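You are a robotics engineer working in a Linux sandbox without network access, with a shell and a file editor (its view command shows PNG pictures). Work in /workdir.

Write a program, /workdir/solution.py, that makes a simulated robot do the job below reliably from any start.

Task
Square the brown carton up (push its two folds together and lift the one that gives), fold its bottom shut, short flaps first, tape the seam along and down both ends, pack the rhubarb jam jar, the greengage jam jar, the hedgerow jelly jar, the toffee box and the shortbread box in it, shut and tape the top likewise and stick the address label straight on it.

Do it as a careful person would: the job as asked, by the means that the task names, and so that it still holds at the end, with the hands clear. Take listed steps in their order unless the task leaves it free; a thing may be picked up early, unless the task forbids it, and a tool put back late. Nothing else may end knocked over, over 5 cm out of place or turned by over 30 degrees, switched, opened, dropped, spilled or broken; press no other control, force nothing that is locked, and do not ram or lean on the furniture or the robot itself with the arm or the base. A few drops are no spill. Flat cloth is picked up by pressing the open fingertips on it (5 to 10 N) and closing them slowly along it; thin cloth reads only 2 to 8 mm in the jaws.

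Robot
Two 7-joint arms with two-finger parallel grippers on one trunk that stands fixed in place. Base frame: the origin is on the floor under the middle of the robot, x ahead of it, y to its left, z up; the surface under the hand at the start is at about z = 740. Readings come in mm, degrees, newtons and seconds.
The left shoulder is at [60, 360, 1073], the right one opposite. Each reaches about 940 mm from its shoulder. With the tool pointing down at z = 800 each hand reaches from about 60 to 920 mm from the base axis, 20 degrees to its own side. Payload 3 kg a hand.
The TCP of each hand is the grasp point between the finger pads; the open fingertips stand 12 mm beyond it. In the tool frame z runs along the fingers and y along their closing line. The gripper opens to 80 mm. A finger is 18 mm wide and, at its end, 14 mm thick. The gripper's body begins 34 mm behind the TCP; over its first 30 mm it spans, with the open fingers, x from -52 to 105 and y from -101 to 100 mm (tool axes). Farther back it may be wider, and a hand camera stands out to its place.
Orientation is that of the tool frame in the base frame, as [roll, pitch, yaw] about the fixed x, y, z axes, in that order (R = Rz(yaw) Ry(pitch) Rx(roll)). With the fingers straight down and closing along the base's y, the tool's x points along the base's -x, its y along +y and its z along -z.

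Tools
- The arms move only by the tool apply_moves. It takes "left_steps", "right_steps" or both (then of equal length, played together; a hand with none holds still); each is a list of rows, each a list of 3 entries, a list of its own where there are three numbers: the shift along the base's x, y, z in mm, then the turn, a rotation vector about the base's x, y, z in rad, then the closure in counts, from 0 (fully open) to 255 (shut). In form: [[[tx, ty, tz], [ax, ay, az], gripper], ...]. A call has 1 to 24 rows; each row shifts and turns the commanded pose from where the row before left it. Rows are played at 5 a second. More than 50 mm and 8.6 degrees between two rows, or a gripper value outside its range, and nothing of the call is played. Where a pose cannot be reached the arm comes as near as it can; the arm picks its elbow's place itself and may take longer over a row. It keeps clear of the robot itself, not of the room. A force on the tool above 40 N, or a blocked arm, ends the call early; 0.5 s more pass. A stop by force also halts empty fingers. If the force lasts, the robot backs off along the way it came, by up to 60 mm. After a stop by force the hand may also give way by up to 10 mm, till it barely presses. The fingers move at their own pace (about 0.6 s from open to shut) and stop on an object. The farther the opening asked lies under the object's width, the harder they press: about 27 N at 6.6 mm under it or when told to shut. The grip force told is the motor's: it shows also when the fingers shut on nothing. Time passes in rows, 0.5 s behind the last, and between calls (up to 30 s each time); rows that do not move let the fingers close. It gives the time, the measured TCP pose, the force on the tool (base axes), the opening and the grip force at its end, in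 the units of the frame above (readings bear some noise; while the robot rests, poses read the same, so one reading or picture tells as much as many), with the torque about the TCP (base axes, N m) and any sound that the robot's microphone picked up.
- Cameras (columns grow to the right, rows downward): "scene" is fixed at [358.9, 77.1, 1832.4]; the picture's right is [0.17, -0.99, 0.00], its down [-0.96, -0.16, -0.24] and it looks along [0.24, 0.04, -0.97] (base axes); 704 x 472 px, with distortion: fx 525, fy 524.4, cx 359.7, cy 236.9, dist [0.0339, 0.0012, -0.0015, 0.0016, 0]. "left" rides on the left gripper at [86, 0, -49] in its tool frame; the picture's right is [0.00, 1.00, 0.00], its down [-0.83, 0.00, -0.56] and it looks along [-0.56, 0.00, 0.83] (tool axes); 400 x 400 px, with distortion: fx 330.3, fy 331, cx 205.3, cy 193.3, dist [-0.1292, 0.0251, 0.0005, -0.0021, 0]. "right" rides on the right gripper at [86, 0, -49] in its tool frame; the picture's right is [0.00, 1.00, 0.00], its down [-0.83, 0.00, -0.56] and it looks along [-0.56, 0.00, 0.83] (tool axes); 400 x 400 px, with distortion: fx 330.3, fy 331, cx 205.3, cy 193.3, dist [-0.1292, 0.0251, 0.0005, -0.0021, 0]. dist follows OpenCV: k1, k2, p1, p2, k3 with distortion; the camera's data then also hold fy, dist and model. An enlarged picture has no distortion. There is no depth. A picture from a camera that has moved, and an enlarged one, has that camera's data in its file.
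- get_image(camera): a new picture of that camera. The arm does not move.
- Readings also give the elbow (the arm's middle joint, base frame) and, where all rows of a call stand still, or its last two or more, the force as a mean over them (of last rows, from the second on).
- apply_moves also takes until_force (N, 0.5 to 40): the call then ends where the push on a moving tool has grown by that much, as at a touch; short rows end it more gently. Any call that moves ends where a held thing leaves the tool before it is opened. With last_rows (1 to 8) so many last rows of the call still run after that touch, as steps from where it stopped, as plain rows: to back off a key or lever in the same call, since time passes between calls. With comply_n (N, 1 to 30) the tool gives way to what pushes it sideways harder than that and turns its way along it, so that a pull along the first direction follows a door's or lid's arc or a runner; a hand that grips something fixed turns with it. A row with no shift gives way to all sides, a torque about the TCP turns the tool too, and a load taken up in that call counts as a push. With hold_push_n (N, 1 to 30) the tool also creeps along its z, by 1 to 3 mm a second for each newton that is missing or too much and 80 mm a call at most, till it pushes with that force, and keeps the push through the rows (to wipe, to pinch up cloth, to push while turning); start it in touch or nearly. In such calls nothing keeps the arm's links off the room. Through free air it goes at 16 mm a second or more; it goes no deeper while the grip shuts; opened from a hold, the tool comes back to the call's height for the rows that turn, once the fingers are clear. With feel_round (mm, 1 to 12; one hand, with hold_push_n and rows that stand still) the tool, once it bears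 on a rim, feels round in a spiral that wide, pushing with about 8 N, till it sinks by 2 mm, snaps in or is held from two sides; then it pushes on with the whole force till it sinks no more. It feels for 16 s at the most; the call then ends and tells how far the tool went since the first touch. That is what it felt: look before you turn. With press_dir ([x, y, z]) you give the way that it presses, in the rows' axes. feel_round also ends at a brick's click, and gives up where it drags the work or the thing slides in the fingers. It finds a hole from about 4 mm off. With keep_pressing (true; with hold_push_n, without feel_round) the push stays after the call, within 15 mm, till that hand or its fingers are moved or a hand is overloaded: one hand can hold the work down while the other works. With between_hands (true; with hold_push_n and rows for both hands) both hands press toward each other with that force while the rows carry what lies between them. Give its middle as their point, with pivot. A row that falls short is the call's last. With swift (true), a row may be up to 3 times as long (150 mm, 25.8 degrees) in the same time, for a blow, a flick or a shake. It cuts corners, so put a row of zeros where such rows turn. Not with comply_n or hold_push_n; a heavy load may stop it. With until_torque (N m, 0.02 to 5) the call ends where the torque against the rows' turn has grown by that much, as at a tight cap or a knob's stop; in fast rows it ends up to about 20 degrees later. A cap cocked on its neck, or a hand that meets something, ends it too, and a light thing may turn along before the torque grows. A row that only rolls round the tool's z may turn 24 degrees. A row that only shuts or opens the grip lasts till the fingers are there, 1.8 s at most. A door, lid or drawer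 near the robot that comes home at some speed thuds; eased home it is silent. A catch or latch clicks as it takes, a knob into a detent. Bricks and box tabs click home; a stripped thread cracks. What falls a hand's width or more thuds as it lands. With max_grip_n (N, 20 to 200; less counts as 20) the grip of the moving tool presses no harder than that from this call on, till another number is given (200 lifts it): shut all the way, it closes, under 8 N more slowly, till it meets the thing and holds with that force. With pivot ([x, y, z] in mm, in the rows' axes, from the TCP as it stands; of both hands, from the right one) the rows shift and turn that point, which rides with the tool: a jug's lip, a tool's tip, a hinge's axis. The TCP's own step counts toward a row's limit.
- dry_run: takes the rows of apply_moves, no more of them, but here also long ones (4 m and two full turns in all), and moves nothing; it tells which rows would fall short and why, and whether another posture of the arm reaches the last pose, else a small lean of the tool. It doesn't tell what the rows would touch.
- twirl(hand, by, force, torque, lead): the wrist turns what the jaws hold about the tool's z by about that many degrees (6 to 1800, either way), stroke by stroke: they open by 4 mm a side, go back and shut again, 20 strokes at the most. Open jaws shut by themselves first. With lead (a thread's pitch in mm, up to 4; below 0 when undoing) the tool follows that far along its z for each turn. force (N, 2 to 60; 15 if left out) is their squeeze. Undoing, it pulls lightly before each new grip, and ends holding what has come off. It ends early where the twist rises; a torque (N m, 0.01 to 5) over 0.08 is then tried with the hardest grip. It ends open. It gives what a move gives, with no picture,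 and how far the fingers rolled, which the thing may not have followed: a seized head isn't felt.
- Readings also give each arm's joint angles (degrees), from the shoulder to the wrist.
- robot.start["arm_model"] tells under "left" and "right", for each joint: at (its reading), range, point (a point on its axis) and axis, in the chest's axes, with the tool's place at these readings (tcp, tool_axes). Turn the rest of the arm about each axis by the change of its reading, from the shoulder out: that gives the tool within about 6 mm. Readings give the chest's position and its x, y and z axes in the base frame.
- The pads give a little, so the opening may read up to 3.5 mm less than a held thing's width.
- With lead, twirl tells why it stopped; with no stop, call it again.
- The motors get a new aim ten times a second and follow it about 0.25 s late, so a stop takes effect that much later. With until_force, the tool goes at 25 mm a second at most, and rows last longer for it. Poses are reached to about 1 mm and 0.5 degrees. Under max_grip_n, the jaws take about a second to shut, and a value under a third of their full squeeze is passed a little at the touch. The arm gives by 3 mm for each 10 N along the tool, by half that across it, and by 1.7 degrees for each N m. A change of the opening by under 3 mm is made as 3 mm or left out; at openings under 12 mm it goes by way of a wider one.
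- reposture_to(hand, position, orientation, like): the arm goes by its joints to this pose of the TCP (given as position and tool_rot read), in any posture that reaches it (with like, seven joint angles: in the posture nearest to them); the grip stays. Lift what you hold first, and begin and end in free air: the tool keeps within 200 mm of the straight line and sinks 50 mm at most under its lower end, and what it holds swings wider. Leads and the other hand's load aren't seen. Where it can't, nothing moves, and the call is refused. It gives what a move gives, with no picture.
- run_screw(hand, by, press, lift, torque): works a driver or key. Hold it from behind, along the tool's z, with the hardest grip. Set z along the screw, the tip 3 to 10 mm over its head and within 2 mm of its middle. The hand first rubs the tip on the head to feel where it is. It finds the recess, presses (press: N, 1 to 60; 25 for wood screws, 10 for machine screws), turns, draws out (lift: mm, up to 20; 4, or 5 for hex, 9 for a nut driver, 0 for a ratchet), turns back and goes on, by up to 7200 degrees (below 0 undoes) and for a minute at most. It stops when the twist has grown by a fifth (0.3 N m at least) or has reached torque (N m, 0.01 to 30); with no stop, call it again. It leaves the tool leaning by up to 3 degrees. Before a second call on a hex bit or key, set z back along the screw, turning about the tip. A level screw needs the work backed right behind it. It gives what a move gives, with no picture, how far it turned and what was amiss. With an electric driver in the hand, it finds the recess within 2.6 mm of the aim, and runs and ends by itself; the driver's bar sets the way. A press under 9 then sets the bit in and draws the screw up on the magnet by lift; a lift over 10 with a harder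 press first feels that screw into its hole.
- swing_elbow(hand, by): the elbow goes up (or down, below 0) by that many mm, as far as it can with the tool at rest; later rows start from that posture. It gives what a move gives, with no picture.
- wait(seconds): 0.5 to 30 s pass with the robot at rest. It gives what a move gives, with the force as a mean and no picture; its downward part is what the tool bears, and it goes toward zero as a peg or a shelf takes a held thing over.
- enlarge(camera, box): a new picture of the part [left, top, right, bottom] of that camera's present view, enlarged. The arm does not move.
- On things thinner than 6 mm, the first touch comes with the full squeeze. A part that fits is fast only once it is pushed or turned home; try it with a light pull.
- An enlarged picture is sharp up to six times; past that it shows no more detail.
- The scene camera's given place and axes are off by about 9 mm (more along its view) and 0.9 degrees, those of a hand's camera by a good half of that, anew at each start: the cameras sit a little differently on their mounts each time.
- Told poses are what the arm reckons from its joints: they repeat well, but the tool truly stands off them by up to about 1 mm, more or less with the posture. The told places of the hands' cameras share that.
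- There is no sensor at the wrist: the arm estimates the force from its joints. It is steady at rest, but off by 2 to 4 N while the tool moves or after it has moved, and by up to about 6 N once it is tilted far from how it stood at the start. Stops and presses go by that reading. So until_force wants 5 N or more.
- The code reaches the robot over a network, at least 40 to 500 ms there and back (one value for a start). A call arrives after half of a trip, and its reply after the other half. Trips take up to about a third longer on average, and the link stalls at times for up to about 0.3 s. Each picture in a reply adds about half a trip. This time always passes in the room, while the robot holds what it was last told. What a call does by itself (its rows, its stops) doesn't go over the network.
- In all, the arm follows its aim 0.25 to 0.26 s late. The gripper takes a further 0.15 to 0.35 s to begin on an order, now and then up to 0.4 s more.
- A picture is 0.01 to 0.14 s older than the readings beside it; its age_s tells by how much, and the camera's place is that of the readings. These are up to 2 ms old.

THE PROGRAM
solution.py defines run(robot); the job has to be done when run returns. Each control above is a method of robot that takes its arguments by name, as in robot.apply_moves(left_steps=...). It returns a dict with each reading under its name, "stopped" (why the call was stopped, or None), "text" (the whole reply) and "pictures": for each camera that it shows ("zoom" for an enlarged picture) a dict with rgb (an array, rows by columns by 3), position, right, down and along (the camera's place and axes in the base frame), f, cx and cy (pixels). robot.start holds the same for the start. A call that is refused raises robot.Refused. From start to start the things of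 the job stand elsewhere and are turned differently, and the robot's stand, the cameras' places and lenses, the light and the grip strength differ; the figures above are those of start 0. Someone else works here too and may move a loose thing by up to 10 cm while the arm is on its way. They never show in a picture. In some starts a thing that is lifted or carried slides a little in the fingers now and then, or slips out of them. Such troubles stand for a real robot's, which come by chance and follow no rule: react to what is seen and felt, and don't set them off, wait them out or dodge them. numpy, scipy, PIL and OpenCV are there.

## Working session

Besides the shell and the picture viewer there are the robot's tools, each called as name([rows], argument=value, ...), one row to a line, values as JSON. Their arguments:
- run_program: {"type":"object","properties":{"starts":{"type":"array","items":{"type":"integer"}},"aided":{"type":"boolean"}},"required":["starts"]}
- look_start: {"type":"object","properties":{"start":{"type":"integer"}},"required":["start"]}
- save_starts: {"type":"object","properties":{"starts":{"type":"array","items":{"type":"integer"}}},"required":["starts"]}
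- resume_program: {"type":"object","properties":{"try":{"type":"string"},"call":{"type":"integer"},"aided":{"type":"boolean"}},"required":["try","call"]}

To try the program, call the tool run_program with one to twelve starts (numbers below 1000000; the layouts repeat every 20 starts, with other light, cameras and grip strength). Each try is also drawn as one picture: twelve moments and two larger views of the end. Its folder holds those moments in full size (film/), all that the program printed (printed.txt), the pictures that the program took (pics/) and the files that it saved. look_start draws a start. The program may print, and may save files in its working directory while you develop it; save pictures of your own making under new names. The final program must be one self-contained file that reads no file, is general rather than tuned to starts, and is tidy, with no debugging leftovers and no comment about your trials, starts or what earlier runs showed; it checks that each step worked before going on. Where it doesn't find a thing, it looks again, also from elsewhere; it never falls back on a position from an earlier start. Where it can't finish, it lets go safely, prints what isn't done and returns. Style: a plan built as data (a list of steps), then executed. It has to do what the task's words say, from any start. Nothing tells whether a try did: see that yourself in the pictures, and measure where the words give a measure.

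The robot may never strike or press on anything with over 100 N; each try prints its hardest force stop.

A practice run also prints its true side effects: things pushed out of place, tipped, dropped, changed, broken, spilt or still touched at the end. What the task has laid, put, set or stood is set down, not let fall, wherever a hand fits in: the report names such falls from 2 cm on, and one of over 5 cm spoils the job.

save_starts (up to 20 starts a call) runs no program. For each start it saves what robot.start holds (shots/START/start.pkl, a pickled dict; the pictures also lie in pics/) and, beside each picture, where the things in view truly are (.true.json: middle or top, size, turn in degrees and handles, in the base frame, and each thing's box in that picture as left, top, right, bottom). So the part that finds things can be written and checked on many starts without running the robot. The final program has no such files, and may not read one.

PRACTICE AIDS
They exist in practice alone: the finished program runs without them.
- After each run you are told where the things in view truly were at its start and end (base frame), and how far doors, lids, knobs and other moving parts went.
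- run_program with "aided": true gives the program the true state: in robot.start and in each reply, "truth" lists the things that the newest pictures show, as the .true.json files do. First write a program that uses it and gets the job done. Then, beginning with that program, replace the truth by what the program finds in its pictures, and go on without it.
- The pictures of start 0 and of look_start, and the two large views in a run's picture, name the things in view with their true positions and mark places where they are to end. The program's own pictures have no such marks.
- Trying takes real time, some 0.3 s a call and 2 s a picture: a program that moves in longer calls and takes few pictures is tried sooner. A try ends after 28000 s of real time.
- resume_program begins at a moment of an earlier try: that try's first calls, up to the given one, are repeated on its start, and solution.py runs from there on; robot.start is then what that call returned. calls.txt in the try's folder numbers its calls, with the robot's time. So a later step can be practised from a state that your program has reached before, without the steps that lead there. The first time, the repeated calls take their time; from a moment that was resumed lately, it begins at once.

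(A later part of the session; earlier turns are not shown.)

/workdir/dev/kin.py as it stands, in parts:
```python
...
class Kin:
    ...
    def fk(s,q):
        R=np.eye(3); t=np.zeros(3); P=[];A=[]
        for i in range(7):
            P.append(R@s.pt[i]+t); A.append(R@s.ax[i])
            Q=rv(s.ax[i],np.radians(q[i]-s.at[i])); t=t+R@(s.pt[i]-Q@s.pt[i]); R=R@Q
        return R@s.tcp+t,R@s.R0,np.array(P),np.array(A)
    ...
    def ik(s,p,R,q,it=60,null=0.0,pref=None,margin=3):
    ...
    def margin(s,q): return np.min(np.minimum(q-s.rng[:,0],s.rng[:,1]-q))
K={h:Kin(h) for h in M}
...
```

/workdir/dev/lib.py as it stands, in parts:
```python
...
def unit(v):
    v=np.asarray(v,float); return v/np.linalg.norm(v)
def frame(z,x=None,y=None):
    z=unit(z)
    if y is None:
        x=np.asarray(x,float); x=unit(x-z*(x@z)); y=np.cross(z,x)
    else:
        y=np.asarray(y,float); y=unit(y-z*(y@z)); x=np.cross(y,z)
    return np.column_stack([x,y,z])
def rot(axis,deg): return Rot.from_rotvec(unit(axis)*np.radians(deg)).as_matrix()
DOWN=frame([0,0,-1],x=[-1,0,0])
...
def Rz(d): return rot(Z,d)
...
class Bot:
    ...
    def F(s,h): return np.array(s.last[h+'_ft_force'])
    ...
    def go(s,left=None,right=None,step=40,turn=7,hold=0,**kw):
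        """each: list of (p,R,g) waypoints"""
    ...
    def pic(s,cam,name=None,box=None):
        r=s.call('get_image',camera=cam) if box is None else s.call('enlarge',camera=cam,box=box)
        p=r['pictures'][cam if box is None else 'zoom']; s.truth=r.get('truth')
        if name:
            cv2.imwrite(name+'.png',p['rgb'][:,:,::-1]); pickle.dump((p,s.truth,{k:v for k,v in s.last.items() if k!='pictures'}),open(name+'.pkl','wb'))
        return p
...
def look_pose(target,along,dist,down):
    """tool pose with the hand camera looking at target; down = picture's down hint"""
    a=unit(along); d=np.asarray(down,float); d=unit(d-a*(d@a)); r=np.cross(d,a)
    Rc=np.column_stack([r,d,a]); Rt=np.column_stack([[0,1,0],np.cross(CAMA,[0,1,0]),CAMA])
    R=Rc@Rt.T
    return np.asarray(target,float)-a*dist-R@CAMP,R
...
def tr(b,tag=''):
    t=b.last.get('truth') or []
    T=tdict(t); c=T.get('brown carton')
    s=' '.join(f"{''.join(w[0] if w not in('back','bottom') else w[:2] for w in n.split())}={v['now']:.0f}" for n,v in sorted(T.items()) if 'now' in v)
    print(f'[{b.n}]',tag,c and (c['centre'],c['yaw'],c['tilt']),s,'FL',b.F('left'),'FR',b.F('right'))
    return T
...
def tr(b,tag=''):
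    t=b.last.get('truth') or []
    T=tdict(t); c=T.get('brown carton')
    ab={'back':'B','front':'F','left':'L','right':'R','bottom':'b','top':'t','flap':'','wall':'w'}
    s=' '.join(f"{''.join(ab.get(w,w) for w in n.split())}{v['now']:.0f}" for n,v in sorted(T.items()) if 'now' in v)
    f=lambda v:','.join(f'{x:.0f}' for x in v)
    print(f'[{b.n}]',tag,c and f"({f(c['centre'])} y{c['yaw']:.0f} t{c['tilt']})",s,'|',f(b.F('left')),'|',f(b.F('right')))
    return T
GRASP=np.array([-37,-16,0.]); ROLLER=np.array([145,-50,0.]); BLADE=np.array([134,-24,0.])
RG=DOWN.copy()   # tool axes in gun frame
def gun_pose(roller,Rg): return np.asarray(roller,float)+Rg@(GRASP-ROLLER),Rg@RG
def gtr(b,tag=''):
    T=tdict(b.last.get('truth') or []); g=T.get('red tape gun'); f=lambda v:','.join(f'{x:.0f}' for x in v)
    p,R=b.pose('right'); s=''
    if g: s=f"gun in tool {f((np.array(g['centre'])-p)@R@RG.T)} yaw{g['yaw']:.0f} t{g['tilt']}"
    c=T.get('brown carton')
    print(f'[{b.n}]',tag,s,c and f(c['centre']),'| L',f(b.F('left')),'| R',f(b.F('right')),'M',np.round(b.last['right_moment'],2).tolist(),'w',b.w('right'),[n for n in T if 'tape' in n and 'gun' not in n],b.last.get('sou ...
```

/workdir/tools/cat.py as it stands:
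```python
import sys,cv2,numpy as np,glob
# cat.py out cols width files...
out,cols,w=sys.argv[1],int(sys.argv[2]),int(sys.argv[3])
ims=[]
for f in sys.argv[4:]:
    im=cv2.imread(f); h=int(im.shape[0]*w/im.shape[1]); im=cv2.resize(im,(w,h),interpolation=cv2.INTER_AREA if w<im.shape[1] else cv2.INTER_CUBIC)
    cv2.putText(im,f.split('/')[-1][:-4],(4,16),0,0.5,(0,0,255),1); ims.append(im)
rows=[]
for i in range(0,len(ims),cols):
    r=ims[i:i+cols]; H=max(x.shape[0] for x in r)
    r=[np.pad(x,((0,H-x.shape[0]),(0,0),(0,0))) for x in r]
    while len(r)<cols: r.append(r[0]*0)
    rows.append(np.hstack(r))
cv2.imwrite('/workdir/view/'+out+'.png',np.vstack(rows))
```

```bash
cd /workdir && python3 -c "
import pickle
for s in range(0,40,3):
    S=pickle.load(open(f'shots/{s}/start.pkl','rb'))
    print(s,{c:(p['f'],p.get('fy'),p['cx'],p['cy'],p.get('dist')) for c,p in S['pictures'].items() if c!='left'})
print(S['pictures']['right'].keys(), S.keys())
p=pickle.load(open('runs/004_start3/g1.pkl','rb'))[0]; print({k:v for k,v in p.items() if k!='rgb'})
"
```

```text
0 {'scene': (525.0, 524.4, 359.7, 236.9, array([ 0.0339,  0.0012, -0.0015,  0.0016,  0.    ])), 'right': (330.3, 331.0, 205.3, 193.3, array([-0.1292,  0.0251,  0.0005, -0.0021,  0.    ]))}
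3 {'scene': (638.3, 637.5, 359.7, 236.9, array([ 0.0339,  0.0012, -0.0015,  0.0016,  0.    ])), 'right': (330.3, 331.0, 205.3, 193.3, array([-0.1292,  0.0251,  0.0005, -0.0021,  0.    ]))}
6 {'scene': (538.1, 537.4, 359.7, 236.9, array([ 0.0339,  0.0012, -0.0015,  0.0016,  0.    ])), 'right': (330.3, 331.0, 205.3, 193.3, array([-0.1292,  0.0251,  0.0005, -0.0021,  0.    ]))}
9 {'scene': (518.6, 517.9, 359.7, 236.9, array([ 0.0339,  0.0012, -0.0015,  0.0016,  0.    ])), 'right': (330.3, 331.0, 205.3, 193.3, array([-0.1292,  0.0251,  0.0005, -0.0021,  0.    ]))}
12 {'scene': (514.1, 513.4, 359.7, 236.9, array([ 0.0339,  0.0012, -0.0015,  0.0016,  0.    ])), 'right': (330.3, 331.0, 205.3, 193.3, array([-0.1292,  0.0251,  0.0005, -0.0021,  0.    ]))}
15 {'scene': (639.2, 638.3, 359.7, 236.9, array([ 0.0339,  0.0012, -0.0015,  0.0016,  0.    ])), 'right': (330.3, 331.0, 205.3, 193.3, array([-0.1292,  0.0251,  0.0005, -0.0021,  0.    ]))}
18 {'scene': (554.0, 553.3, 359.7, 236.9, array([ 0.0339,  0.0012, -0.0015,  0.0016,  0.    ])), 'right': (330.3, 331.0, 205.3, 193.3, array([-0.1292,  0.0251,  0.0005, -0.0021,  0.    ]))}
21 {'scene': (529.1, 528.4, 359.7, 236.9, array([ 0.0339,  0.0012, -0.0015,  0.0016,  0.    ])), 'right': (330.3, 331.0, 205.3, 193.3, array([-0.1292,  0.0251,  0.0005, -0.0021,  0.    ]))}
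24 {'scene': (578.4, 577.7, 359.7, 236.9, array([ 0.0339,  0.0012, -0.0015,  0.0016,  0.    ])), 'right': (330.3, 331.0, 205.3, 193.3, array([-0.1292,  0.0251,  0.0005, -0.0021,  0.    ]))}
27 {'scene': (592.8, 592.0, 359.7, 236.9, array([ 0.0339,  0.0012, -0.0015,  0.0016,  0.    ])), 'right': (330.3, 331.0, 205.3, 193.3, array([-0.1292,  0.0251,  0.0005, -0.0021,  0.    ]))}
30 {'scene': (639.2, 638.3, 359.7, 236.9, array([ 0.0339,  0.0012, -0.0015,  0.0016,  0.    ])), 'right': (330.3, 331.0, 205.3, 193.3, array([-0.1292,  0.0251,  0.0005, -0.0021,  0.    ]))}
33 {'scene': (639.2, 638.3, 359.7, 236.9, array([ 0.0339,  0.0012, -0.0015,  0.0016,  0.    ])), 'right': (330.3, 331.0, 205.3, 193.3, array([-0.1292,  0.0251,  0.0005, -0.0021,  0.    ]))}
36 {'scene': (639.2, 638.3, 359.7, 236.9, array([ 0.0339,  0.0012, -0.0015,  0.0016,  0.    ])), 'right': (330.3, 331.0, 205.3, 193.3, array([-0.1292,  0.0251,  0.0005, -0.0021,  0.    ]))}
39 {'scene': (556.3, 555.5, 359.7, 236.9, array([ 0.0339,  0.0012, -0.0015,  0.0016,  0.    ])), 'right': (330.3, 331.0, 205.3, 193.3, array([-0.1292,  0.0251,  0.0005, -0.0021,  0.    ]))}
dict_keys(['position', 'right', 'down', 'along', 'f', 'cx', 'cy', 'fy', 'dist', 'model', 'age_s', 'rgb']) dict_keys(['stopped', 'text', 'clock', 'left_position', 'left_tool_rot', 'left_ft_force', 'left_moment', 'left_grip_width', 'left_grasp_force', 'left_joint angles', 'left_elbow', 'right_position', 'right_tool_rot', 'right_ft_force', 'right_moment', 'right_grip_width', 'right_grasp_force', 'right_joint angles', 'right_elbow', 'chest position', 'chest axes', 'pictures', 'arm_model'])
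{'position': array([ 640.7, -310.6, 1100.2]), 'right': array([-0.0014,  1.    , -0.0027]), 'down': array([1.    , 0.0014, 0.001 ]), 'along': array([ 0.001 , -0.0027, -1.    ]), 'f': 298.1, 'cx': 204.3, 'cy': 192.9, 'age_s': 0.1}
```

```bash
cd /workdir && sed -i 's/ROLLER=np.array(\[145,-50,0.\]); BLADE=np.array(\[134,-24,0.\])/ROLLER=np.array([143,-50,0.]); BLADE=np.array([132,-24,0.])/' dev/lib.py && cat > solution.py <<'E'
import sys; sys.path.insert(0,'/workdir/dev')
from lib import *
def run(robot):
    b=Bot(robot); b.p['left']=np.array([597,114,913.]); b.g['left']=0
    b.go(right=gun_pose([565,-30,823],Rz(90)),step=10,hold=2); gtr(b)
    for y in (-16,-13,-10,-8,-6,-4):
        b.go(right=gun_pose([565,y,823],Rz(90)),step=5,hold=3); gtr(b,y); tr(b)
        if b.F('right')[1]<-6: break
    for x in (575,590,605,620,635):
        b.go(right=gun_pose([x,y,823],Rz(90)),step=4,hold=2); gtr(b,x)
    b.pic('right','r1'); 
    b.go(right=gun_pose([635,y-15,823],Rz(90)),step=4,hold=2); gtr(b,'away')
    b.go(right=gun_pose([635,y-50,823],Rz(90)),step=5,hold=2); gtr(b,'away')
    b.pic('right','r2'); 
    print(b.last['truth'])
E
```

```text
(no output)
```

resume_program(try="017_start3", call=56, aided=true)

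```text
start 3: the program ran to its end; ended at 167 s after 13 calls; force stops 0; side effects: parcel back is still touched; parcel back bottom is still touched; parcel back top is still touched; parcel gun is still touched; picture: runs/018_start3/film.png
truly, at the start (base frame, mm): brown carton middle [604.0, 57.0, 742.0], turned -76.0 degrees; rhubarb jam jar middle [482.0, 299.0, 771.0], turned -50.0 degrees; brown carton inside top [560.0, 46.0, 823.0], turned -76.0 degrees; greengage jam jar middle [597.0, 236.0, 771.0], turned 162.0 degrees; hedgerow jelly jar middle [454.0, 211.0, 771.0], turned 11.0 degrees; toffee box middle [644.0, 324.0, 770.0], turned 15.0 degrees; shortbread box middle [739.0, 379.0, 767.0], turned -131.0 degrees; address label middle [685.0, -470.0, 815.0], turned -90.0 degrees; brown carton back bottom flap middle [554.0, -120.0, 751.0], turned to 0.0 degrees (shut 90.0, open 0.0); brown carton back wall middle [642.0, -98.0, 751.0], turned to 178.0 degrees (shut 90.0, open 0.0); brown carton left top flap middle [680.0, 112.0, 748.0], turned to 0.0 degrees (shut 90.0, open 0.0); brown carton left wall middle [595.0, 91.0, 748.0], turned to 2.0 degrees (shut 90.0, open 0.0); red tape gun middle [615.0, -311.0, 769.0], turned -1.0 degrees; brown carton front bottom flap middle [515.0, 35.0, 742.0], turned to 0.0 degrees (shut 90.0, open 0.0); brown carton left bottom flap middle [510.0, 70.0, 748.0], turned to 0.0 degrees (shut 90.0, open 0.0); brown carton front top flap middle [692.0, 79.0, 742.0], turned to 0.0 degrees (shut 90.0, open 0.0)
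truly, at the end (base frame, mm): brown carton middle [598.0, 114.0, 742.0], turned -91.0 degrees; rhubarb jam jar middle [440.0, 419.0, 771.0], turned -50.0 degrees; greengage jam jar middle [650.0, 420.0, 771.0], turned 162.0 degrees; hedgerow jelly jar middle [510.0, 420.0, 771.0], turned 11.0 degrees; toffee box middle [725.0, 410.0, 770.0], turned 0.0 degrees; shortbread box middle [816.0, 400.0, 767.0], turned 180.0 degrees; brown carton back wall middle [598.0, 114.0, 905.0], turned to 90.0 degrees (shut 90.0, open 0.0); red tape gun middle [584.0, -204.0, 823.0], turned 90.0 degrees; brown carton back bottom flap middle [507.0, 116.0, 905.0], turned to 0.0 degrees (shut 90.0, open 0.0); brown carton back top flap middle [689.0, 113.0, 905.0], turned to 0.0 degrees (shut 90.0, open 0.0); brown carton right wall middle [596.0, -3.0, 824.0], turned to 90.0 degrees (shut 90.0, open 0.0); brown carton left wall middle [600.0, 231.0, 824.0], turned to 90.0 degrees (shut 90.0, open 0.0); brown carton right bottom flap middle [508.0, -1.0, 823.0], turned to 0.0 degrees (shut 90.0, open 0.0); brown carton left bottom flap middle [513.0, 233.0, 824.0], turned to -0.0 degrees (shut 90.0, open 0.0); brown carton left top flap middle [687.0, 229.0, 824.0], turned to -0.0 degrees (shut 90.0, open 0.0); brown carton front bottom flap middle [506.0, 116.0, 742.0], turned to 0.1 degrees (shut 90.0, open 0.0)
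truly, parts that move: brown carton back bottom flap turns from 90 (shut) to 0 (open) degrees: 0 at the start, 0 to 0 on the way, 0 at the end; brown carton back wall turns from 90 (shut) to 0 (open) degrees: 178 at the start, 89.4 to 178 on the way, 90 at the end; brown carton left top flap turns from 90 (shut) to 0 (open) degrees: 0 at the start, 0 to 0 on the way, -0 at the end; brown carton left wall turns from 90 (shut) to 0 (open) degrees: 2 at the start, 2 to 90.6 on the way, 90 at the end; brown carton front bottom flap turns from 90 (shut) to 0 (open) degrees: 0 at the start, 0 to 0.1 on the way, 0.1 at the end; brown carton left bottom flap turns from 90 (shut) to 0 (open) degrees: 0 at the start, 0 to 0 on the way, -0 at the end; brown carton front top flap turns from 90 (shut) to 0 (open) degrees: 0 at the start, 0 to 0.2 on the way, 0.2 at the end; brown carton right wall turns from 90 (shut) to 0 (open) degrees: 85.3 at the start, 85.3 to 90.6 on the way, 90 at the end
0.0, 50.0, 62.0], 'yaw': 162.0, 'tilt': 0, 'foot_top_z': [740.0, 802.0]}, {'name': 'hedgerow jelly jar', 'centre': [510.0, 420.0, 771.0], 'size': [50.0, 50.0, 62.0], 'yaw': 11.0, 'tilt': 0, 'foot_top_z': [740.0, 802.0]}, {'name': 'toffee box', 'centre': [725.0, 410.0, 770.0], 'size': [60.0, 40.0, 60.0], 'yaw': 0.0, 'tilt': 0, 'foot_top_z': [740.0, 800.0]}, {'name': 'shortbread box', 'centre': [816.0, 400.0, 767.0], 'size': [80.0, 40.0, 55.0], 'yaw': 180.0, 'tilt': 0, 'foot_top_z': [740.0, 795.0]}, {'name': 'address label', 'centre': [685.0, -470.0, 815.0], 'size': [76.0, 114.0, 0.0], 'yaw': -90.0, 'tilt': 0, 'foot_top_z': [814.0, 816.0]}, {'name': 'brown carton back wall', 'centre': [598.0, 114.0, 905.0], 'moves': 'turns', 'axis': [-1.0, 0.02, 0.0], 'pivot': [596.0, -1.0, 903.0], 'now': 90.0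, 'shut_open': [90.0, 0.0]}, {'name': 'red tape gun', 'centre': [584.0, -204.0, 823.0], 'size': [307.0, 125.0, 58.0], 'yaw': 90.0, 'tilt': 0, 'foot_top_z': [793.0, 852.0], 'handles': [[602.0, -298.0, 823.0]]}, {'name': 'brown carton back bottom flap', 'centre': [507.0, 116.0, 905.0], 'handles': [[474.0, 79.0, 905.0]], 'moves': 'turns', 'axis': [-0.02, -1.0, 0.0], 'pivot': [547.0, 115.0, 905.0], 'now': 0.0, 'shut_open': [90.0, 0.0]}, {'name': 'brown carton back top flap', 'centre': [689.0, 113.0, 905.0], 'handles': [[721.0, 112.0, 905.0]], 'moves': 'turns', 'axis': [0.02, 1.0, 0.0], 'pivot': [648.0, 113.0, 905.0], 'now': 0.0, 'shut_open': [90.0, 0.0]}, {'name': 'brown carton right wall', 'centre': [596.0, -3.0, 824.0], 'moves': 'turns', 'axis': [-1.0, 0.02, 0.0], 'pivot': [596.0, -1.0, 743.0], 'now': 90.0, 'shut_open': [90.0, 0.0]}, {'name': 'brown carton left wall', 'centre': [600.0, 231.0, 824.0], 'moves': 'turns', 'axis': [-1.0, 0.02, 0.0], 'pivot': [600.0, 229.0, 904.0], 'now': 90.0, 'shut_open': [90.0, 0.0]}, {'name': 'brown carton right bottom flap', 'centre': [508.0, -1.0, 823.0], 'handles': [[476.0, 0.0, 798.0]], 'moves': 'turns', 'axis': [0.0, 0.0, -1.0], 'pivot': [549.0, -2.0, 823.0], 'now': 0.0, 'shut_open': [90.0, 0.0]}, {'name': 'brown carton right top flap', 'centre': [683.0, -4.0, 823.0], 'handles': [[715.0, -5.0, 823.0]], 'moves': 'turns', 'axis': [0.0, 0.0, 1.0], 'pivot': [642.0, -4.0, 823.0], 'now': 0.0, 'shut_open': [90.0, 0.0]}, {'name': 'brown carton left bottom flap', 'centre': [513.0, 233.0, 824.0], 'handles': [[480.0, 233.0, 849.0]], 'moves': 'turns', 'axis': [0.0, 0.0, 1.0], 'pivot': [553.0, 232.0, 824.0], 'now': -0.0, 'shut_open': [90.0, 0.0]}]
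```

```bash
cd /workdir && head -n -1 runs/018_start3/printed.txt; python3 tools/cat.py a 3 600 runs/018_start3/r1.png runs/018_start3/r2.png $(ls runs/018_start3/film/* | tail -1); ls runs/018_start3/film
```

```text
[1]  gun in tool 35,17,-0 yaw90 t0 597,113,742 | L -2,-2,18 | R 0,-1,-4 M [-0.15, -0.12, -0.12] w 21.8 [] 
[2] -16 gun in tool 36,17,-0 yaw90 t0 597,113,742 | L -2,-2,18 | R -2,0,-3 M [-0.3, -0.25, 0.01] w 21.8 [] 
[2]  (597,113,742 y-91 t0) Bb0 Bt0 Bw90 Lb-0 Lw90 Rb0 Rt0 Rw90 | -2,-2,18 | -2,0,-3
[3] -13 gun in tool 35,17,-0 yaw90 t0 597,113,742 | L -2,-2,18 | R -0,-1,-4 M [-0.23, -0.13, 0.0] w 21.8 [] 
[3]  (597,113,742 y-91 t0) Bb0 Bt0 Bw90 Lb-0 Lt-0 Lw90 Rb0 Rw90 | -2,-2,18 | -0,-1,-4
[4] -10 gun in tool 35,16,-0 yaw90 t0 597,113,742 | L -2,1,18 | R -1,-7,-4 M [-0.24, -0.14, -0.1] w 21.8 [] 
[4]  (597,113,742 y-91 t0) Bb0 Bt0 Bw89 Lb-0 Lt-0 Lw91 Rb0 Rw91 | -2,1,18 | -1,-7,-4
[5] 575 gun in tool 35,16,-0 yaw90 t0 597,114,742 | L -2,1,18 | R -2,-6,-5 M [-0.34, -0.13, -0.1] w 21.8 [] 
[6] 590 gun in tool 36,17,-0 yaw90 t0 598,114,742 | L -2,1,18 | R -0,-6,-4 M [-0.53, -0.03, -0.08] w 21.8 [] 
[7] 605 gun in tool 36,17,-0 yaw90 t0 598,114,742 | L -2,1,18 | R -0,-6,-4 M [-0.5, -0.03, -0.06] w 21.8 [] 
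[8] 620 gun in tool 35,16,-0 yaw90 t0 598,114,742 | L -2,1,18 | R -2,-6,-4 M [-0.37, -0.29, -0.1] w 21.8 [] 
[9] 635 gun in tool 35,16,-0 yaw90 t0 598,114,742 | L -1,1,18 | R -2,-7,-5 M [-0.49, -0.19, -0.15] w 21.8 [] 
[11] away gun in tool 36,17,-0 yaw90 t0 598,114,742 | L -0,-1,17 | R -2,-1,-4 M [-0.2, -0.26, 0.0] w 21.8 [] 
[12] away gun in tool 36,17,0 yaw90 t0 598,114,742 | L -0,-1,17 | R -1,1,-3 M [-0.28, -0.13, -0.05] w 21.8 [] 
00_121s.png
01_132s.png
02_132s.png
03_139s.png
04_139s.png
05_149s.png
06_149s.png
07_158s.png
08_158s.png
09_167s.png
10_167s.png
11_167s.png
```

View /workdir/view/a.png

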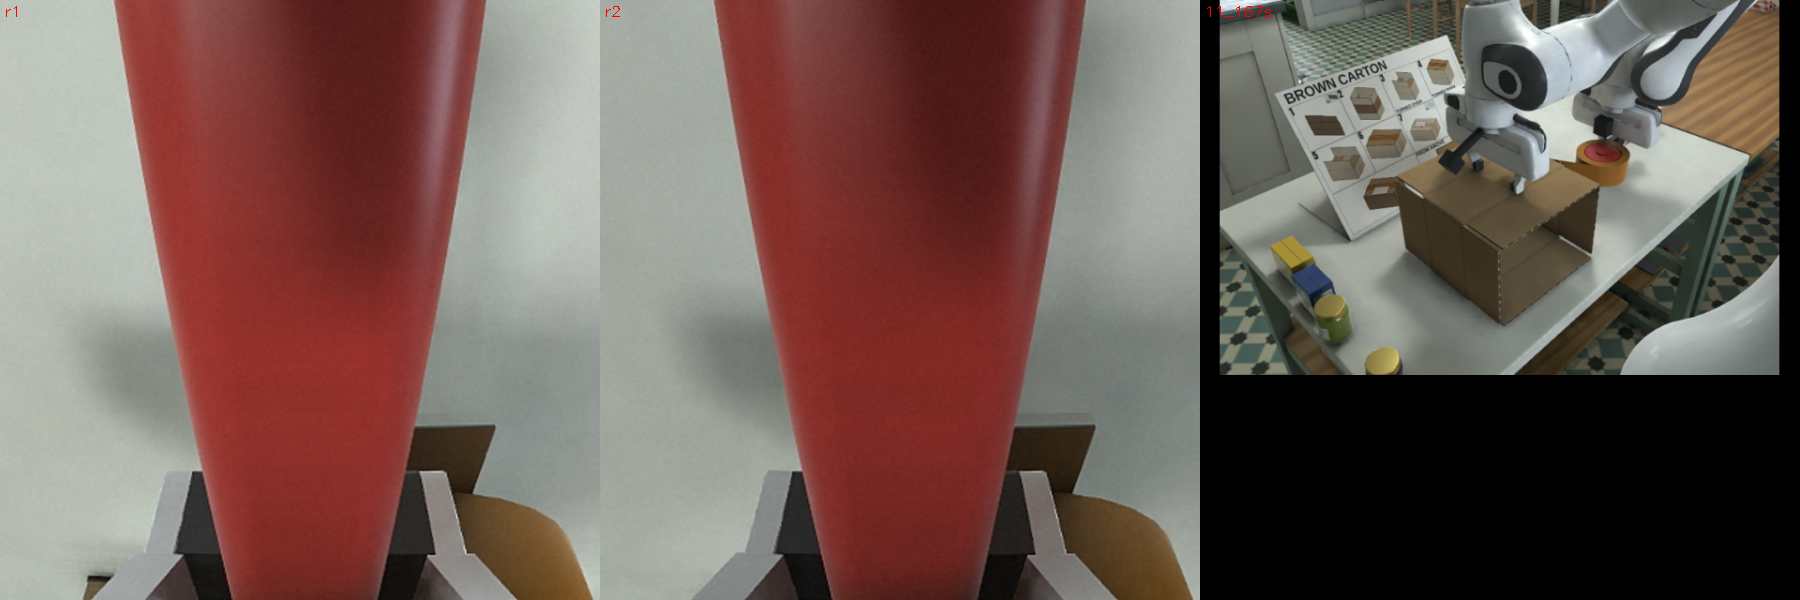

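```bash
cd /workdir && sed -i 's/ROLLER=np.array(\[143,-50,0.\]); BLADE=np.array(\[132,-24,0.\])/ROLLER=np.array([139.5,-50,0.]); BLADE=np.array([128.5,-24,0.])/' dev/lib.py && cat > solution.py <<'E'
import sys; sys.path.insert(0,'/workdir/dev')
from lib import *
def run(robot):
    b=Bot(robot); b.g['left']=0
    p,R=look_pose([600,-20,823],[0.0,0.05,-1],250,[0,1,0]); print(p)
    b.go(left=[([597,114,1000],),(p,R)]); tr(b)
    b.pic('left','l1')
    p,R=look_pose([600,-20,823],[0.7,0.15,-.7],250,[0,1,0]); print(p)
    b.go(left=[(p,R)]); tr(b)
    b.pic('left','l2')
E
```

```text
(no output)
```

resume_program(try="018_start3", call=69, aided=true)

```text
start 3: the program ran to its end; ended at 176 s after 5 calls; force stops 0; side effects: parcel back bottom is still touched; parcel right bottom is still touched; parcel gun is still touched; picture: runs/019_start3/film.png
truly, at the start (base frame, mm): brown carton middle [604.0, 57.0, 742.0], turned -76.0 degrees; rhubarb jam jar middle [482.0, 299.0, 771.0], turned -50.0 degrees; brown carton inside top [560.0, 46.0, 823.0], turned -76.0 degrees; greengage jam jar middle [597.0, 236.0, 771.0], turned 162.0 degrees; hedgerow jelly jar middle [454.0, 211.0, 771.0], turned 11.0 degrees; toffee box middle [644.0, 324.0, 770.0], turned 15.0 degrees; shortbread box middle [739.0, 379.0, 767.0], turned -131.0 degrees; address label middle [685.0, -470.0, 815.0], turned -90.0 degrees; brown carton back bottom flap middle [554.0, -120.0, 751.0], turned to 0.0 degrees (shut 90.0, open 0.0); brown carton back wall middle [642.0, -98.0, 751.0], turned to 178.0 degrees (shut 90.0, open 0.0); brown carton left top flap middle [680.0, 112.0, 748.0], turned to 0.0 degrees (shut 90.0, open 0.0); brown carton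 left wall middle [595.0, 91.0, 748.0], turned to 2.0 degrees (shut 90.0, open 0.0); red tape gun middle [615.0, -311.0, 769.0], turned -1.0 degrees; brown carton front bottom flap middle [515.0, 35.0, 742.0], turned to 0.0 degrees (shut 90.0, open 0.0); brown carton left bottom flap middle [510.0, 70.0, 748.0], turned to 0.0 degrees (shut 90.0, open 0.0); brown carton front top flap middle [692.0, 79.0, 742.0], turned to 0.0 degrees (shut 90.0, open 0.0)
truly, at the end (base frame, mm): brown carton middle [596.0, 114.0, 757.0], turned -91.0 degrees; rhubarb jam jar middle [440.0, 419.0, 771.0], turned -50.0 degrees; greengage jam jar middle [650.0, 420.0, 771.0], turned 162.0 degrees; hedgerow jelly jar middle [510.0, 420.0, 771.0], turned 11.0 degrees; toffee box middle [725.0, 410.0, 770.0], turned 0.0 degrees; shortbread box middle [816.0, 400.0, 767.0], turned 180.0 degrees; red tape gun middle [585.0, -205.0, 823.0], turned 90.0 degrees; brown carton right bottom flap middle [494.0, -2.0, 822.0], turned to 0.4 degrees (shut 90.0, open 0.0); brown carton back bottom flap middle [479.0, 113.0, 897.0], turned to 8.4 degrees (shut 90.0, open 0.0); brown carton right wall middle [580.0, -4.0, 838.0], turned to 89.1 degrees (shut 90.0, open 0.0); brown carton back wall middle [568.0, 112.0, 918.0], turned to 90.9 degrees (shut 90.0, open 0.0); brown carton right top flap middle [666.0, -5.0, 852.0], turned to 0.0 degrees (shut 90.0, open 0.0); brown carton back top flap middle [658.0, 111.0, 934.0], turned to 0.0 degrees (shut 90.0, open 0.0); brown carton front bottom flap middle [505.0, 115.0, 745.0], turned to 5.2 degrees (shut 90.0, open 0.0); brown carton left bottom flap middle [497.0, 231.0, 823.0], turned to -0.0 degrees (shut 90.0, open 0.0); brown carton left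 wall middle [584.0, 230.0, 838.0], turned to 89.1 degrees (shut 90.0, open 0.0)
truly, parts that move: brown carton back bottom flap turns from 90 (shut) to 0 (open) degrees: 0 at the start, 0 to 8.4 on the way, 8.4 at the end; brown carton back wall turns from 90 (shut) to 0 (open) degrees: 178 at the start, 89.4 to 178 on the way, 90.9 at the end; brown carton left top flap turns from 90 (shut) to 0 (open) degrees: 0 at the start, 0 to 0 on the way, -0 at the end; brown carton left wall turns from 90 (shut) to 0 (open) degrees: 2 at the start, 2 to 90.6 on the way, 89.1 at the end; brown carton front bottom flap turns from 90 (shut) to 0 (open) degrees: 0 at the start, 0 to 5.2 on the way, 5.2 at the end; brown carton left bottom flap turns from 90 (shut) to 0 (open) degrees: 0 at the start, 0 to 0 on the way, -0 at the end; brown carton front top flap turns from 90 (shut) to 0 (open) degrees: 0 at the start, 0 to 0.2 on the way, 0.2 at the end; brown carton back top flap turns from 90 (shut) to 0 (open) degrees: 0 at the start, 0 to 0 on the way, 0 at the end
[600.   15.6 986.2]
[2]  (598,114,742 y-91 t0) Bb0 Bt0 Bw90 Ft0 Lw90 Rb0 Rw90 | 2,-3,1 | -2,0,-4
[482.7  -0.9 940.3]
[4]  (596,114,756 y-91 t10) Bb8 Bt0 Bw91 Fb5 Lb-0 Rb0 Rt0 Rw89 | 4,-2,14 | 0,-0,-4
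```

```bash
cd /workdir && python3 tools/cat.py a 2 600 runs/019_start3/l1.png runs/019_start3/l2.png
```

```text
(no output)
```

View /workdir/view/a.png

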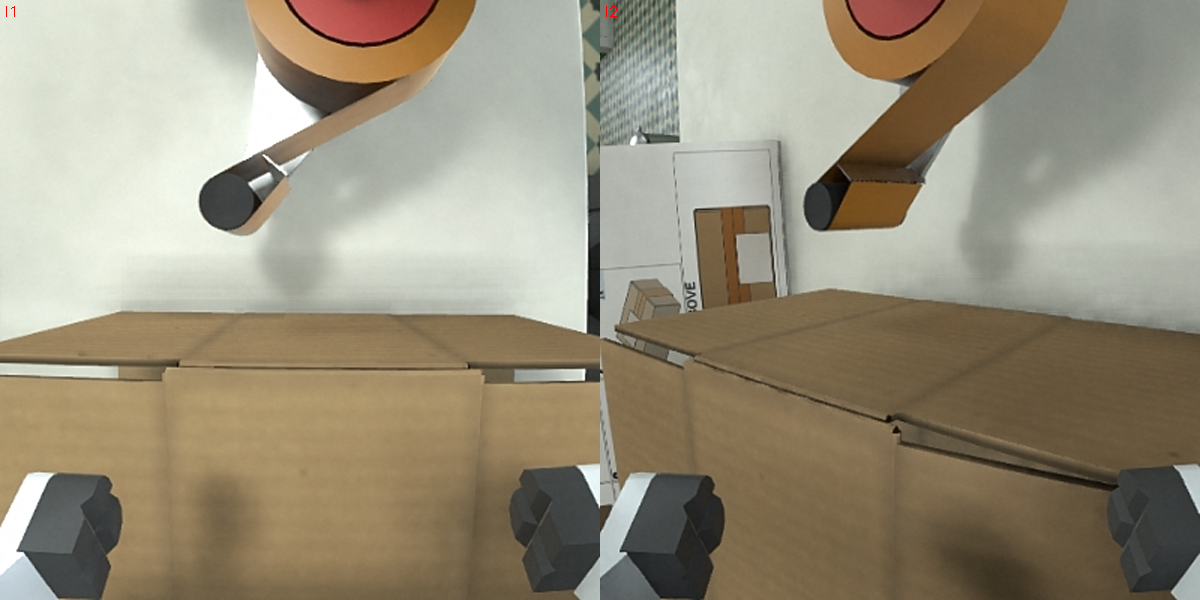

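```bash
cd /workdir && cat > solution.py <<'E'
import sys; sys.path.insert(0,'/workdir/dev')
from lib import *
def run(robot):
    b=Bot(robot); b.p['left']=np.array([597,114,913.]); b.g['left']=0
    pl,Rl=look_pose([600,-20,823],[0.0,0.25,-1],250,[0,1,0])
    for i,(yaw,xs) in enumerate([(90,(565,635)),(62,(565,635)),(120,(565,635)),(90,(635,565))]):
        b.go(left=[([597,114,925],Rz(-90)@DOWN),([597,114,910],)],step=15)
        b.go(right=gun_pose([xs[0],-40,823],Rz(yaw)),step=15,hold=1)
        for y in (-14,-11,-8,-6,-4,-2):
            b.go(right=gun_pose([xs[0],y,823],Rz(yaw)),step=5,hold=3)
            if b.F('right')[1]<-13: break
        gtr(b,f'{yaw} {y}')
        for x in np.linspace(*xs,3)[1:]:
            b.go(right=gun_pose([x,y,823],Rz(yaw)),step=4,hold=2); gtr(b,x)
        b.go(right=gun_pose([x,y-45,823],Rz(yaw)),step=5,hold=2); gtr(b,'away')
        b.go(left=[([597,114,1000],),(pl,Rl)]); b.pic('left',f'l{i}'); b.go(left=[([597,114,1000],Rz(-90)@DOWN)])
E
```

```text
(no output)
```

resume_program(try="017_start3", call=56, aided=true)

```text
start 3: the program ran to its end; ended at 281 s after 60 calls; force stops 0; side effects: parcel gun is still touched; picture: runs/020_start3/film.png
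truly, at the start (base frame, mm): brown carton middle [604.0, 57.0, 742.0], turned -76.0 degrees; rhubarb jam jar middle [482.0, 299.0, 771.0], turned -50.0 degrees; brown carton inside top [560.0, 46.0, 823.0], turned -76.0 degrees; greengage jam jar middle [597.0, 236.0, 771.0], turned 162.0 degrees; hedgerow jelly jar middle [454.0, 211.0, 771.0], turned 11.0 degrees; toffee box middle [644.0, 324.0, 770.0], turned 15.0 degrees; shortbread box middle [739.0, 379.0, 767.0], turned -131.0 degrees; address label middle [685.0, -470.0, 815.0], turned -90.0 degrees; brown carton back bottom flap middle [554.0, -120.0, 751.0], turned to 0.0 degrees (shut 90.0, open 0.0); brown carton back wall middle [642.0, -98.0, 751.0], turned to 178.0 degrees (shut 90.0, open 0.0); brown carton left top flap middle [680.0, 112.0, 748.0], turned to 0.0 degrees (shut 90.0, open 0.0); brown carton left wall middle [595.0, 91.0, 748.0], turned to 2.0 degrees (shut 90.0, open 0.0); red tape gun middle [615.0, -311.0, 769.0], turned -1.0 degrees; brown carton front bottom flap middle [515.0, 35.0, 742.0], turned to 0.0 degrees (shut 90.0, open 0.0); brown carton left bottom flap middle [510.0, 70.0, 748.0], turned to 0.0 degrees (shut 90.0, open 0.0); brown carton front top flap middle [692.0, 79.0, 742.0], turned to 0.0 degrees (shut 90.0, open 0.0)
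truly, at the end (base frame, mm): brown carton middle [601.0, 119.0, 742.0], turned -91.0 degrees; rhubarb jam jar middle [440.0, 419.0, 771.0], turned -50.0 degrees; greengage jam jar middle [650.0, 420.0, 771.0], turned 162.0 degrees; hedgerow jelly jar middle [510.0, 420.0, 771.0], turned 11.0 degrees; toffee box middle [725.0, 410.0, 770.0], turned 0.0 degrees; shortbread box middle [816.0, 400.0, 767.0], turned 180.0 degrees; red tape gun middle [515.0, -192.0, 818.0], turned 90.0 degrees; brown carton back wall middle [601.0, 118.0, 905.0], turned to 90.5 degrees (shut 90.0, open 0.0); brown carton back bottom flap middle [510.0, 120.0, 905.0], turned to 0.1 degrees (shut 90.0, open 0.0); brown carton back top flap middle [693.0, 117.0, 905.0], turned to 0.0 degrees (shut 90.0, open 0.0); brown carton right wall middle [600.0, 2.0, 824.0], turned to 89.5 degrees (shut 90.0, open 0.0); brown carton left wall middle [603.0, 236.0, 824.0], turned to 89.5 degrees (shut 90.0, open 0.0); brown carton right bottom flap middle [512.0, 3.0, 823.0], turned to 0.0 degrees (shut 90.0, open 0.0); brown carton right top flap middle [687.0, 1.0, 823.0], turned to 0.0 degrees (shut 90.0, open 0.0); brown carton left bottom flap middle [516.0, 237.0, 824.0], turned to -0.0 degrees (shut 90.0, open 0.0); brown carton left top flap middle [691.0, 234.0, 824.0], turned to -0.0 degrees (shut 90.0, open 0.0)
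truly, parts that move: brown carton back bottom flap turns from 90 (shut) to 0 (open) degrees: 0 at the start, 0 to 0.1 on the way, 0.1 at the end; brown carton back wall turns from 90 (shut) to 0 (open) degrees: 178 at the start, 88.2 to 178 on the way, 90.5 at the end; brown carton left top flap turns from 90 (shut) to 0 (open) degrees: 0 at the start, 0 to 0 on the way, -0 at the end; brown carton left wall turns from 90 (shut) to 0 (open) degrees: 2 at the start, 2 to 91.8 on the way, 89.5 at the end; brown carton front bottom flap turns from 90 (shut) to 0 (open) degrees: 0 at the start, 0 to 0.1 on the way, 0.1 at the end; brown carton left bottom flap turns from 90 (shut) to 0 (open) degrees: 0 at the start, 0 to 0 on the way, -0 at the end; brown carton front top flap turns from 90 (shut) to 0 (open) degrees: 0 at the start, 0 to 0.2 on the way, 0.2 at the end; brown carton back top flap turns from 90 (shut) to 0 (open) degrees: 0 at the start, 0 to 0 on the way, 0 at the end
[5] 90 -8 gun in tool 35,17,-2 yaw89 t4 598,114,742 | L -3,8,25 | R -3,-14,-2 M [-0.01, -0.23, -0.06] w 21.8 [] 
[6] 600.0 gun in tool 35,17,-2 yaw89 t4 598,114,742 | L -2,7,25 | R -4,-14,-5 M [-0.28, -0.3, -0.14] w 21.8 [] 
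[7] 635.0 gun in tool 35,16,-3 yaw89 t4 599,115,742 | L -1,7,24 | R -1,-14,-4 M [-0.18, -0.17, -0.29] w 21.8 [] 
[8] away gun in tool 34,16,-2 yaw90 t4 599,115,742 | L -0,1,22 | R -1,0,-4 M [-0.26, -0.12, -0.01] w 21.8 [] 
[21] 62 -2 gun in tool 37,16,-3 yaw58 t4 599,115,742 | L -4,6,24 | R -2,-11,-2 M [-0.22, -0.13, -1.24] w 22.1 [] 
[22] 600.0 gun in tool 36,15,-2 yaw58 t4 600,116,742 | L -4,6,24 | R -2,-10,-4 M [-0.35, -0.06, -1.16] w 22.1 [] 
[23] 635.0 gun in tool 36,15,-2 yaw58 t4 600,116,742 | L -3,6,24 | R -0,-11,-4 M [-0.27, 0.06, -1.26] w 22.1 [] 
[24] away gun in tool 36,16,-4 yaw62 t6 600,116,742 | L -1,0,23 | R -1,0,-4 M [-0.23, -0.01, 0.01] w 21.8 [] 
[37] 120 -2 gun in tool 34,18,-4 yaw121 t6 600,116,742 | L -3,8,25 | R 1,-14,-2 M [-0.17, -0.33, 0.71] w 21.8 [] 
[38] 600.0 gun in tool 34,18,-4 yaw123 t6 601,117,742 | L -2,7,25 | R -3,-12,-2 M [-0.33, -0.47, 1.18] w 22.1 [] 
[39] 635.0 gun in tool 34,18,-4 yaw123 t7 601,117,742 | L -1,6,25 | R -2,-13,-3 M [-0.27, -0.22, 1.1] w 22.1 [] 
[40] away gun in tool 34,17,-4 yaw120 t7 601,117,742 | L 1,1,23 | R -0,-1,-4 M [-0.04, -0.21, 0.08] w 21.8 [] 
[52] 90 -4 gun in tool 34,16,-4 yaw89 t7 602,118,742 | L -1,7,23 | R -2,-14,-3 M [-0.2, -0.23, -0.27] w 21.8 [] 
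[53] 600.0 gun in tool 35,16,-5 yaw88 t8 602,119,742 | L -1,6,23 | R 1,-13,-5 M [-0.26, -0.18, -0.74] w 21.8 [] 
[54] 565.0 gun in tool 34,16,-5 yaw88 t8 602,119,742 | L -1,6,23 | R -1,-14,-3 M [-0.19, -0.3, -0.69] w 21.8 [] 
[55] away gun in tool 34,17,-5 yaw90 t8 602,119,742 | L 1,0,22 | R -2,1,-3 M [-0.26, -0.27, 0.15] w 21.8 []
```

```bash
cd /workdir && python3 tools/cat.py a 4 450 runs/020_start3/l?.png; cat runs/020_start3/printed.txt
```

```text
[5] 90 -8 gun in tool 35,17,-2 yaw89 t4 598,114,742 | L -3,8,25 | R -3,-14,-2 M [-0.01, -0.23, -0.06] w 21.8 [] 
[6] 600.0 gun in tool 35,17,-2 yaw89 t4 598,114,742 | L -2,7,25 | R -4,-14,-5 M [-0.28, -0.3, -0.14] w 21.8 [] 
[7] 635.0 gun in tool 35,16,-3 yaw89 t4 599,115,742 | L -1,7,24 | R -1,-14,-4 M [-0.18, -0.17, -0.29] w 21.8 [] 
[8] away gun in tool 34,16,-2 yaw90 t4 599,115,742 | L -0,1,22 | R -1,0,-4 M [-0.26, -0.12, -0.01] w 21.8 [] 
[21] 62 -2 gun in tool 37,16,-3 yaw58 t4 599,115,742 | L -4,6,24 | R -2,-11,-2 M [-0.22, -0.13, -1.24] w 22.1 [] 
[22] 600.0 gun in tool 36,15,-2 yaw58 t4 600,116,742 | L -4,6,24 | R -2,-10,-4 M [-0.35, -0.06, -1.16] w 22.1 [] 
[23] 635.0 gun in tool 36,15,-2 yaw58 t4 600,116,742 | L -3,6,24 | R -0,-11,-4 M [-0.27, 0.06, -1.26] w 22.1 [] 
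[24] away gun in tool 36,16,-4 yaw62 t6 600,116,742 | L -1,0,23 | R -1,0,-4 M [-0.23, -0.01, 0.01] w 21.8 [] 
[37] 120 -2 gun in tool 34,18,-4 yaw121 t6 600,116,742 | L -3,8,25 | R 1,-14,-2 M [-0.17, -0.33, 0.71] w 21.8 [] 
[38] 600.0 gun in tool 34,18,-4 yaw123 t6 601,117,742 | L -2,7,25 | R -3,-12,-2 M [-0.33, -0.47, 1.18] w 22.1 [] 
[39] 635.0 gun in tool 34,18,-4 yaw123 t7 601,117,742 | L -1,6,25 | R -2,-13,-3 M [-0.27, -0.22, 1.1] w 22.1 [] 
[40] away gun in tool 34,17,-4 yaw120 t7 601,117,742 | L 1,1,23 | R -0,-1,-4 M [-0.04, -0.21, 0.08] w 21.8 [] 
[52] 90 -4 gun in tool 34,16,-4 yaw89 t7 602,118,742 | L -1,7,23 | R -2,-14,-3 M [-0.2, -0.23, -0.27] w 21.8 [] 
[53] 600.0 gun in tool 35,16,-5 yaw88 t8 602,119,742 | L -1,6,23 | R 1,-13,-5 M [-0.26, -0.18, -0.74] w 21.8 [] 
[54] 565.0 gun in tool 34,16,-5 yaw88 t8 602,119,742 | L -1,6,23 | R -1,-14,-3 M [-0.19, -0.3, -0.69] w 21.8 [] 
[55] away gun in tool 34,17,-5 yaw90 t8 602,119,742 | L 1,0,22 | R -2,1,-3 M [-0.26, -0.27, 0.15] w 21.8 [] 
```

View /workdir/view/a.png

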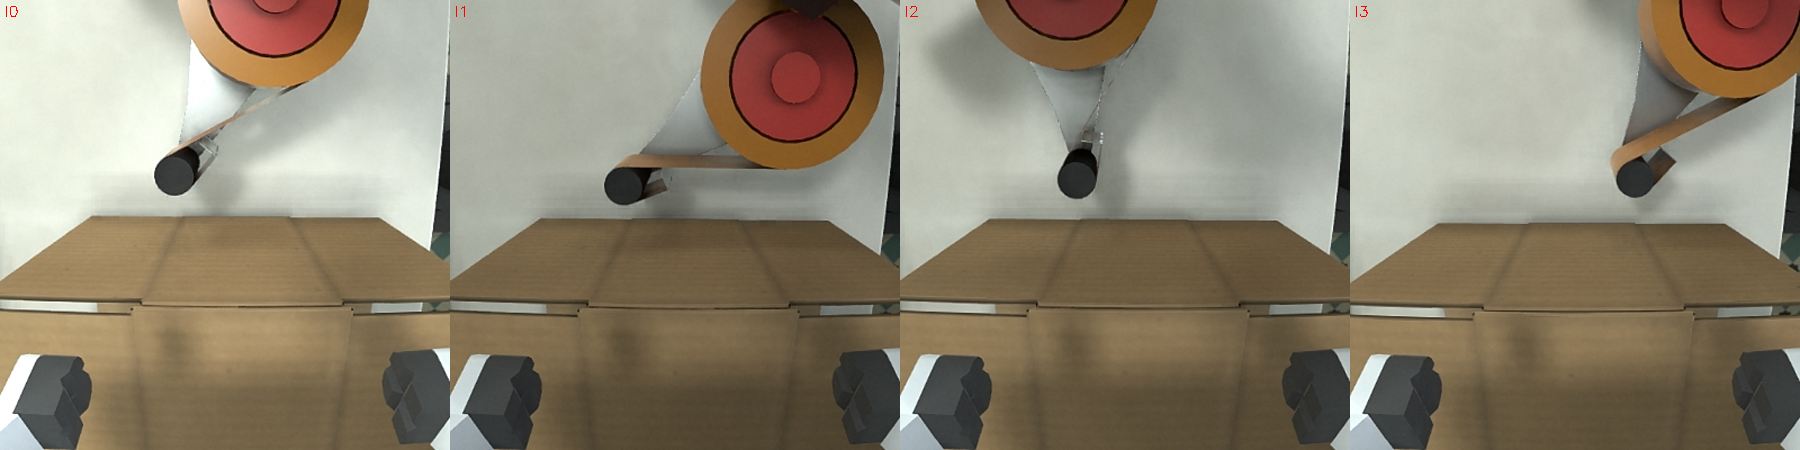

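```bash
cd /workdir
cat >> dev/lib.py <<'E'
from kin import K
def follow(h,q,poses,null=0.02,verbose=True):
    """differential IK along poses; returns joint list"""
    out=[]; p0,R0,_,_=K[h].fk(q)
    for e in poses:
        p,R=e[0],e[1]; a=Rot.from_matrix(R@R0.T).as_rotvec(); n=max(1,int(np.linalg.norm(p-p0)/30),int(np.linalg.norm(a)/.12))
        for k in range(1,n+1):
            q,err=K[h].ik(p0+(p-p0)*k/n,Rot.from_rotvec(a*k/n).as_matrix()@R0,q,it=6,null=null)
        q,err=K[h].ik(p,R,q); p0,R0=p,R; out.append(q)
        P=K[h].fk(q)[2]
        if verbose: print(h[0],p.round(),'q',q.round().astype(int),'err %.1f m %.0f'%(err,K[h].margin(q)),'elb',P[3].round(),'wr',P[5].round())
    return out
def press_pose(pt,n,c,tau):
    """open fingertips on a face at pt; n inward normal, c closing line, tau>0 leans the hand to the camera's side"""
    R=frame(n,y=c); R=rot(c,-tau)@R; t=np.radians(tau)
    return np.asarray(pt,float)-R@[0,0,12]-unit(n)*9*abs(np.sin(t)),R
E
cat > /tmp/a.py <<'E'
import sys; sys.path.insert(0,'/workdir/dev')
from lib import *
print(press_pose([0,0,0],-Y,X,25),press_pose([0,0,0],-Y,-X,25))
for h,s,q in(('left',1,[-4.6,-23.0,1.2,142.5,0.5,60.5,-3.8]),('right',-1,[4.6,-23.0,1.2,142.5,0.5,60.5,3.8])):
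  for cam in (1,-1):
    print(h,cam)
    P=[(np.array([597,113+s*200,980.]),Rz(90*s*cam)@DOWN)]
    for a,z,tau in((0,823,25),(45,930,15),(90,880,5)):
        P.append(press_pose([597,113+s*118,z],-s*Y,rot(Y,a)@X*(-s*cam),tau*cam))
    print(P[1][1].round(2)[:,0]);follow(h,np.array(q),P)
E
python3 /tmp/a.py
```

```text
(array([ 0. , 14.7, -5.1]), array([[ 0. ,  1. ,  0. ],
       [-0.4,  0. , -0.9],
       [-0.9,  0. ,  0.4]])) (array([ 0. , 14.7,  5.1]), array([[ 0. , -1. ,  0. ],
       [-0.4,  0. , -0.9],
       [ 0.9,  0. , -0.4]]))
left 1
[ 0.  -0.4  0.9]
l [597. 313. 980.] q [ -8   5  13 127  -2  48  96] err 0.0 m 23 elb [ 170.  357. 1381.] wr [ 510.  322. 1187.]
l [597. 246. 828.] q [-27  37  24 119  64  59  33] err 0.0 m 55 elb [ 298.  443. 1281.] wr [549. 402. 982.]
l [599. 245. 932.] q [-28  33  21 112  60  85  84] err 0.0 m 35 elb [ 284.  444. 1295.] wr [ 582.  442. 1038.]
l [598. 244. 880.] q [-16  41   6 111  74  94 116] err 2.1 m 3 elb [ 322.  425. 1257.] wr [575. 453. 958.]
left -1
[ 0.   0.4 -0.9]
l [597. 313. 980.] q [  6   5  -1 127   0  48 -85] err 0.0 m 47 elb [ 169.  350. 1381.] wr [ 509.  321. 1187.]
l [597. 246. 828.] q [ -14   35   10  119   70   66 -149] err 0.0 m 55 elb [ 302.  407. 1287.] wr [552. 401. 984.]
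l [599. 245. 932.] q [-17  32   9 112  65  89 -98] err 0.0 m 62 elb [ 289.  416. 1299.] wr [ 584.  441. 1040.]
l [598. 244. 880.] q [-17  41   8 111  73  93 -62] err 0.0 m 58 elb [ 321.  430. 1257.] wr [575. 454. 957.]
right 1
[0.  0.4 0.9]
r [597. -87. 980.] q [ 27  15   0 113   0  52 116] err 0.9 m 3 elb [ 203. -287. 1357.] wr [ 519. -127. 1187.]
r [597. -20. 828.] q [ -2  41  26 112  83  45  34] err 0.0 m 58 elb [ 324. -335. 1263.] wr [ 548. -176.  982.]
r [599. -19. 932.] q [ -7  36  26 110  77  68  85] err 0.0 m 34 elb [ 308. -354. 1285.] wr [ 580. -217. 1037.]
r [598. -18. 880.] q [ -7  45  24 109  87  73 116] err 2.2 m 3 elb [ 339. -359. 1243.] wr [ 575. -228.  957.]
right -1
[ 0.  -0.4 -0.9]
r [597. -87. 980.] q [ 19  15   9 113  -3  52 -61] err 0.0 m 61 elb [ 208. -297. 1357.] wr [ 520. -130. 1187.]
r [597. -20. 828.] q [ -16   47   41  113   74   36 -144] err 0.0 m 52 elb [ 338. -381. 1244.] wr [ 545. -177.  980.]
r [599. -19. 932.] q [-19  41  40 110  69  60 -93] err 0.0 m 58 elb [ 317. -393. 1271.] wr [ 578. -218. 1035.]
r [598. -18. 880.] q [-19  51  38 109  79  63 -61] err 0.0 m 48 elb [ 346. -405. 1224.] wr [ 573. -228.  957.]
```

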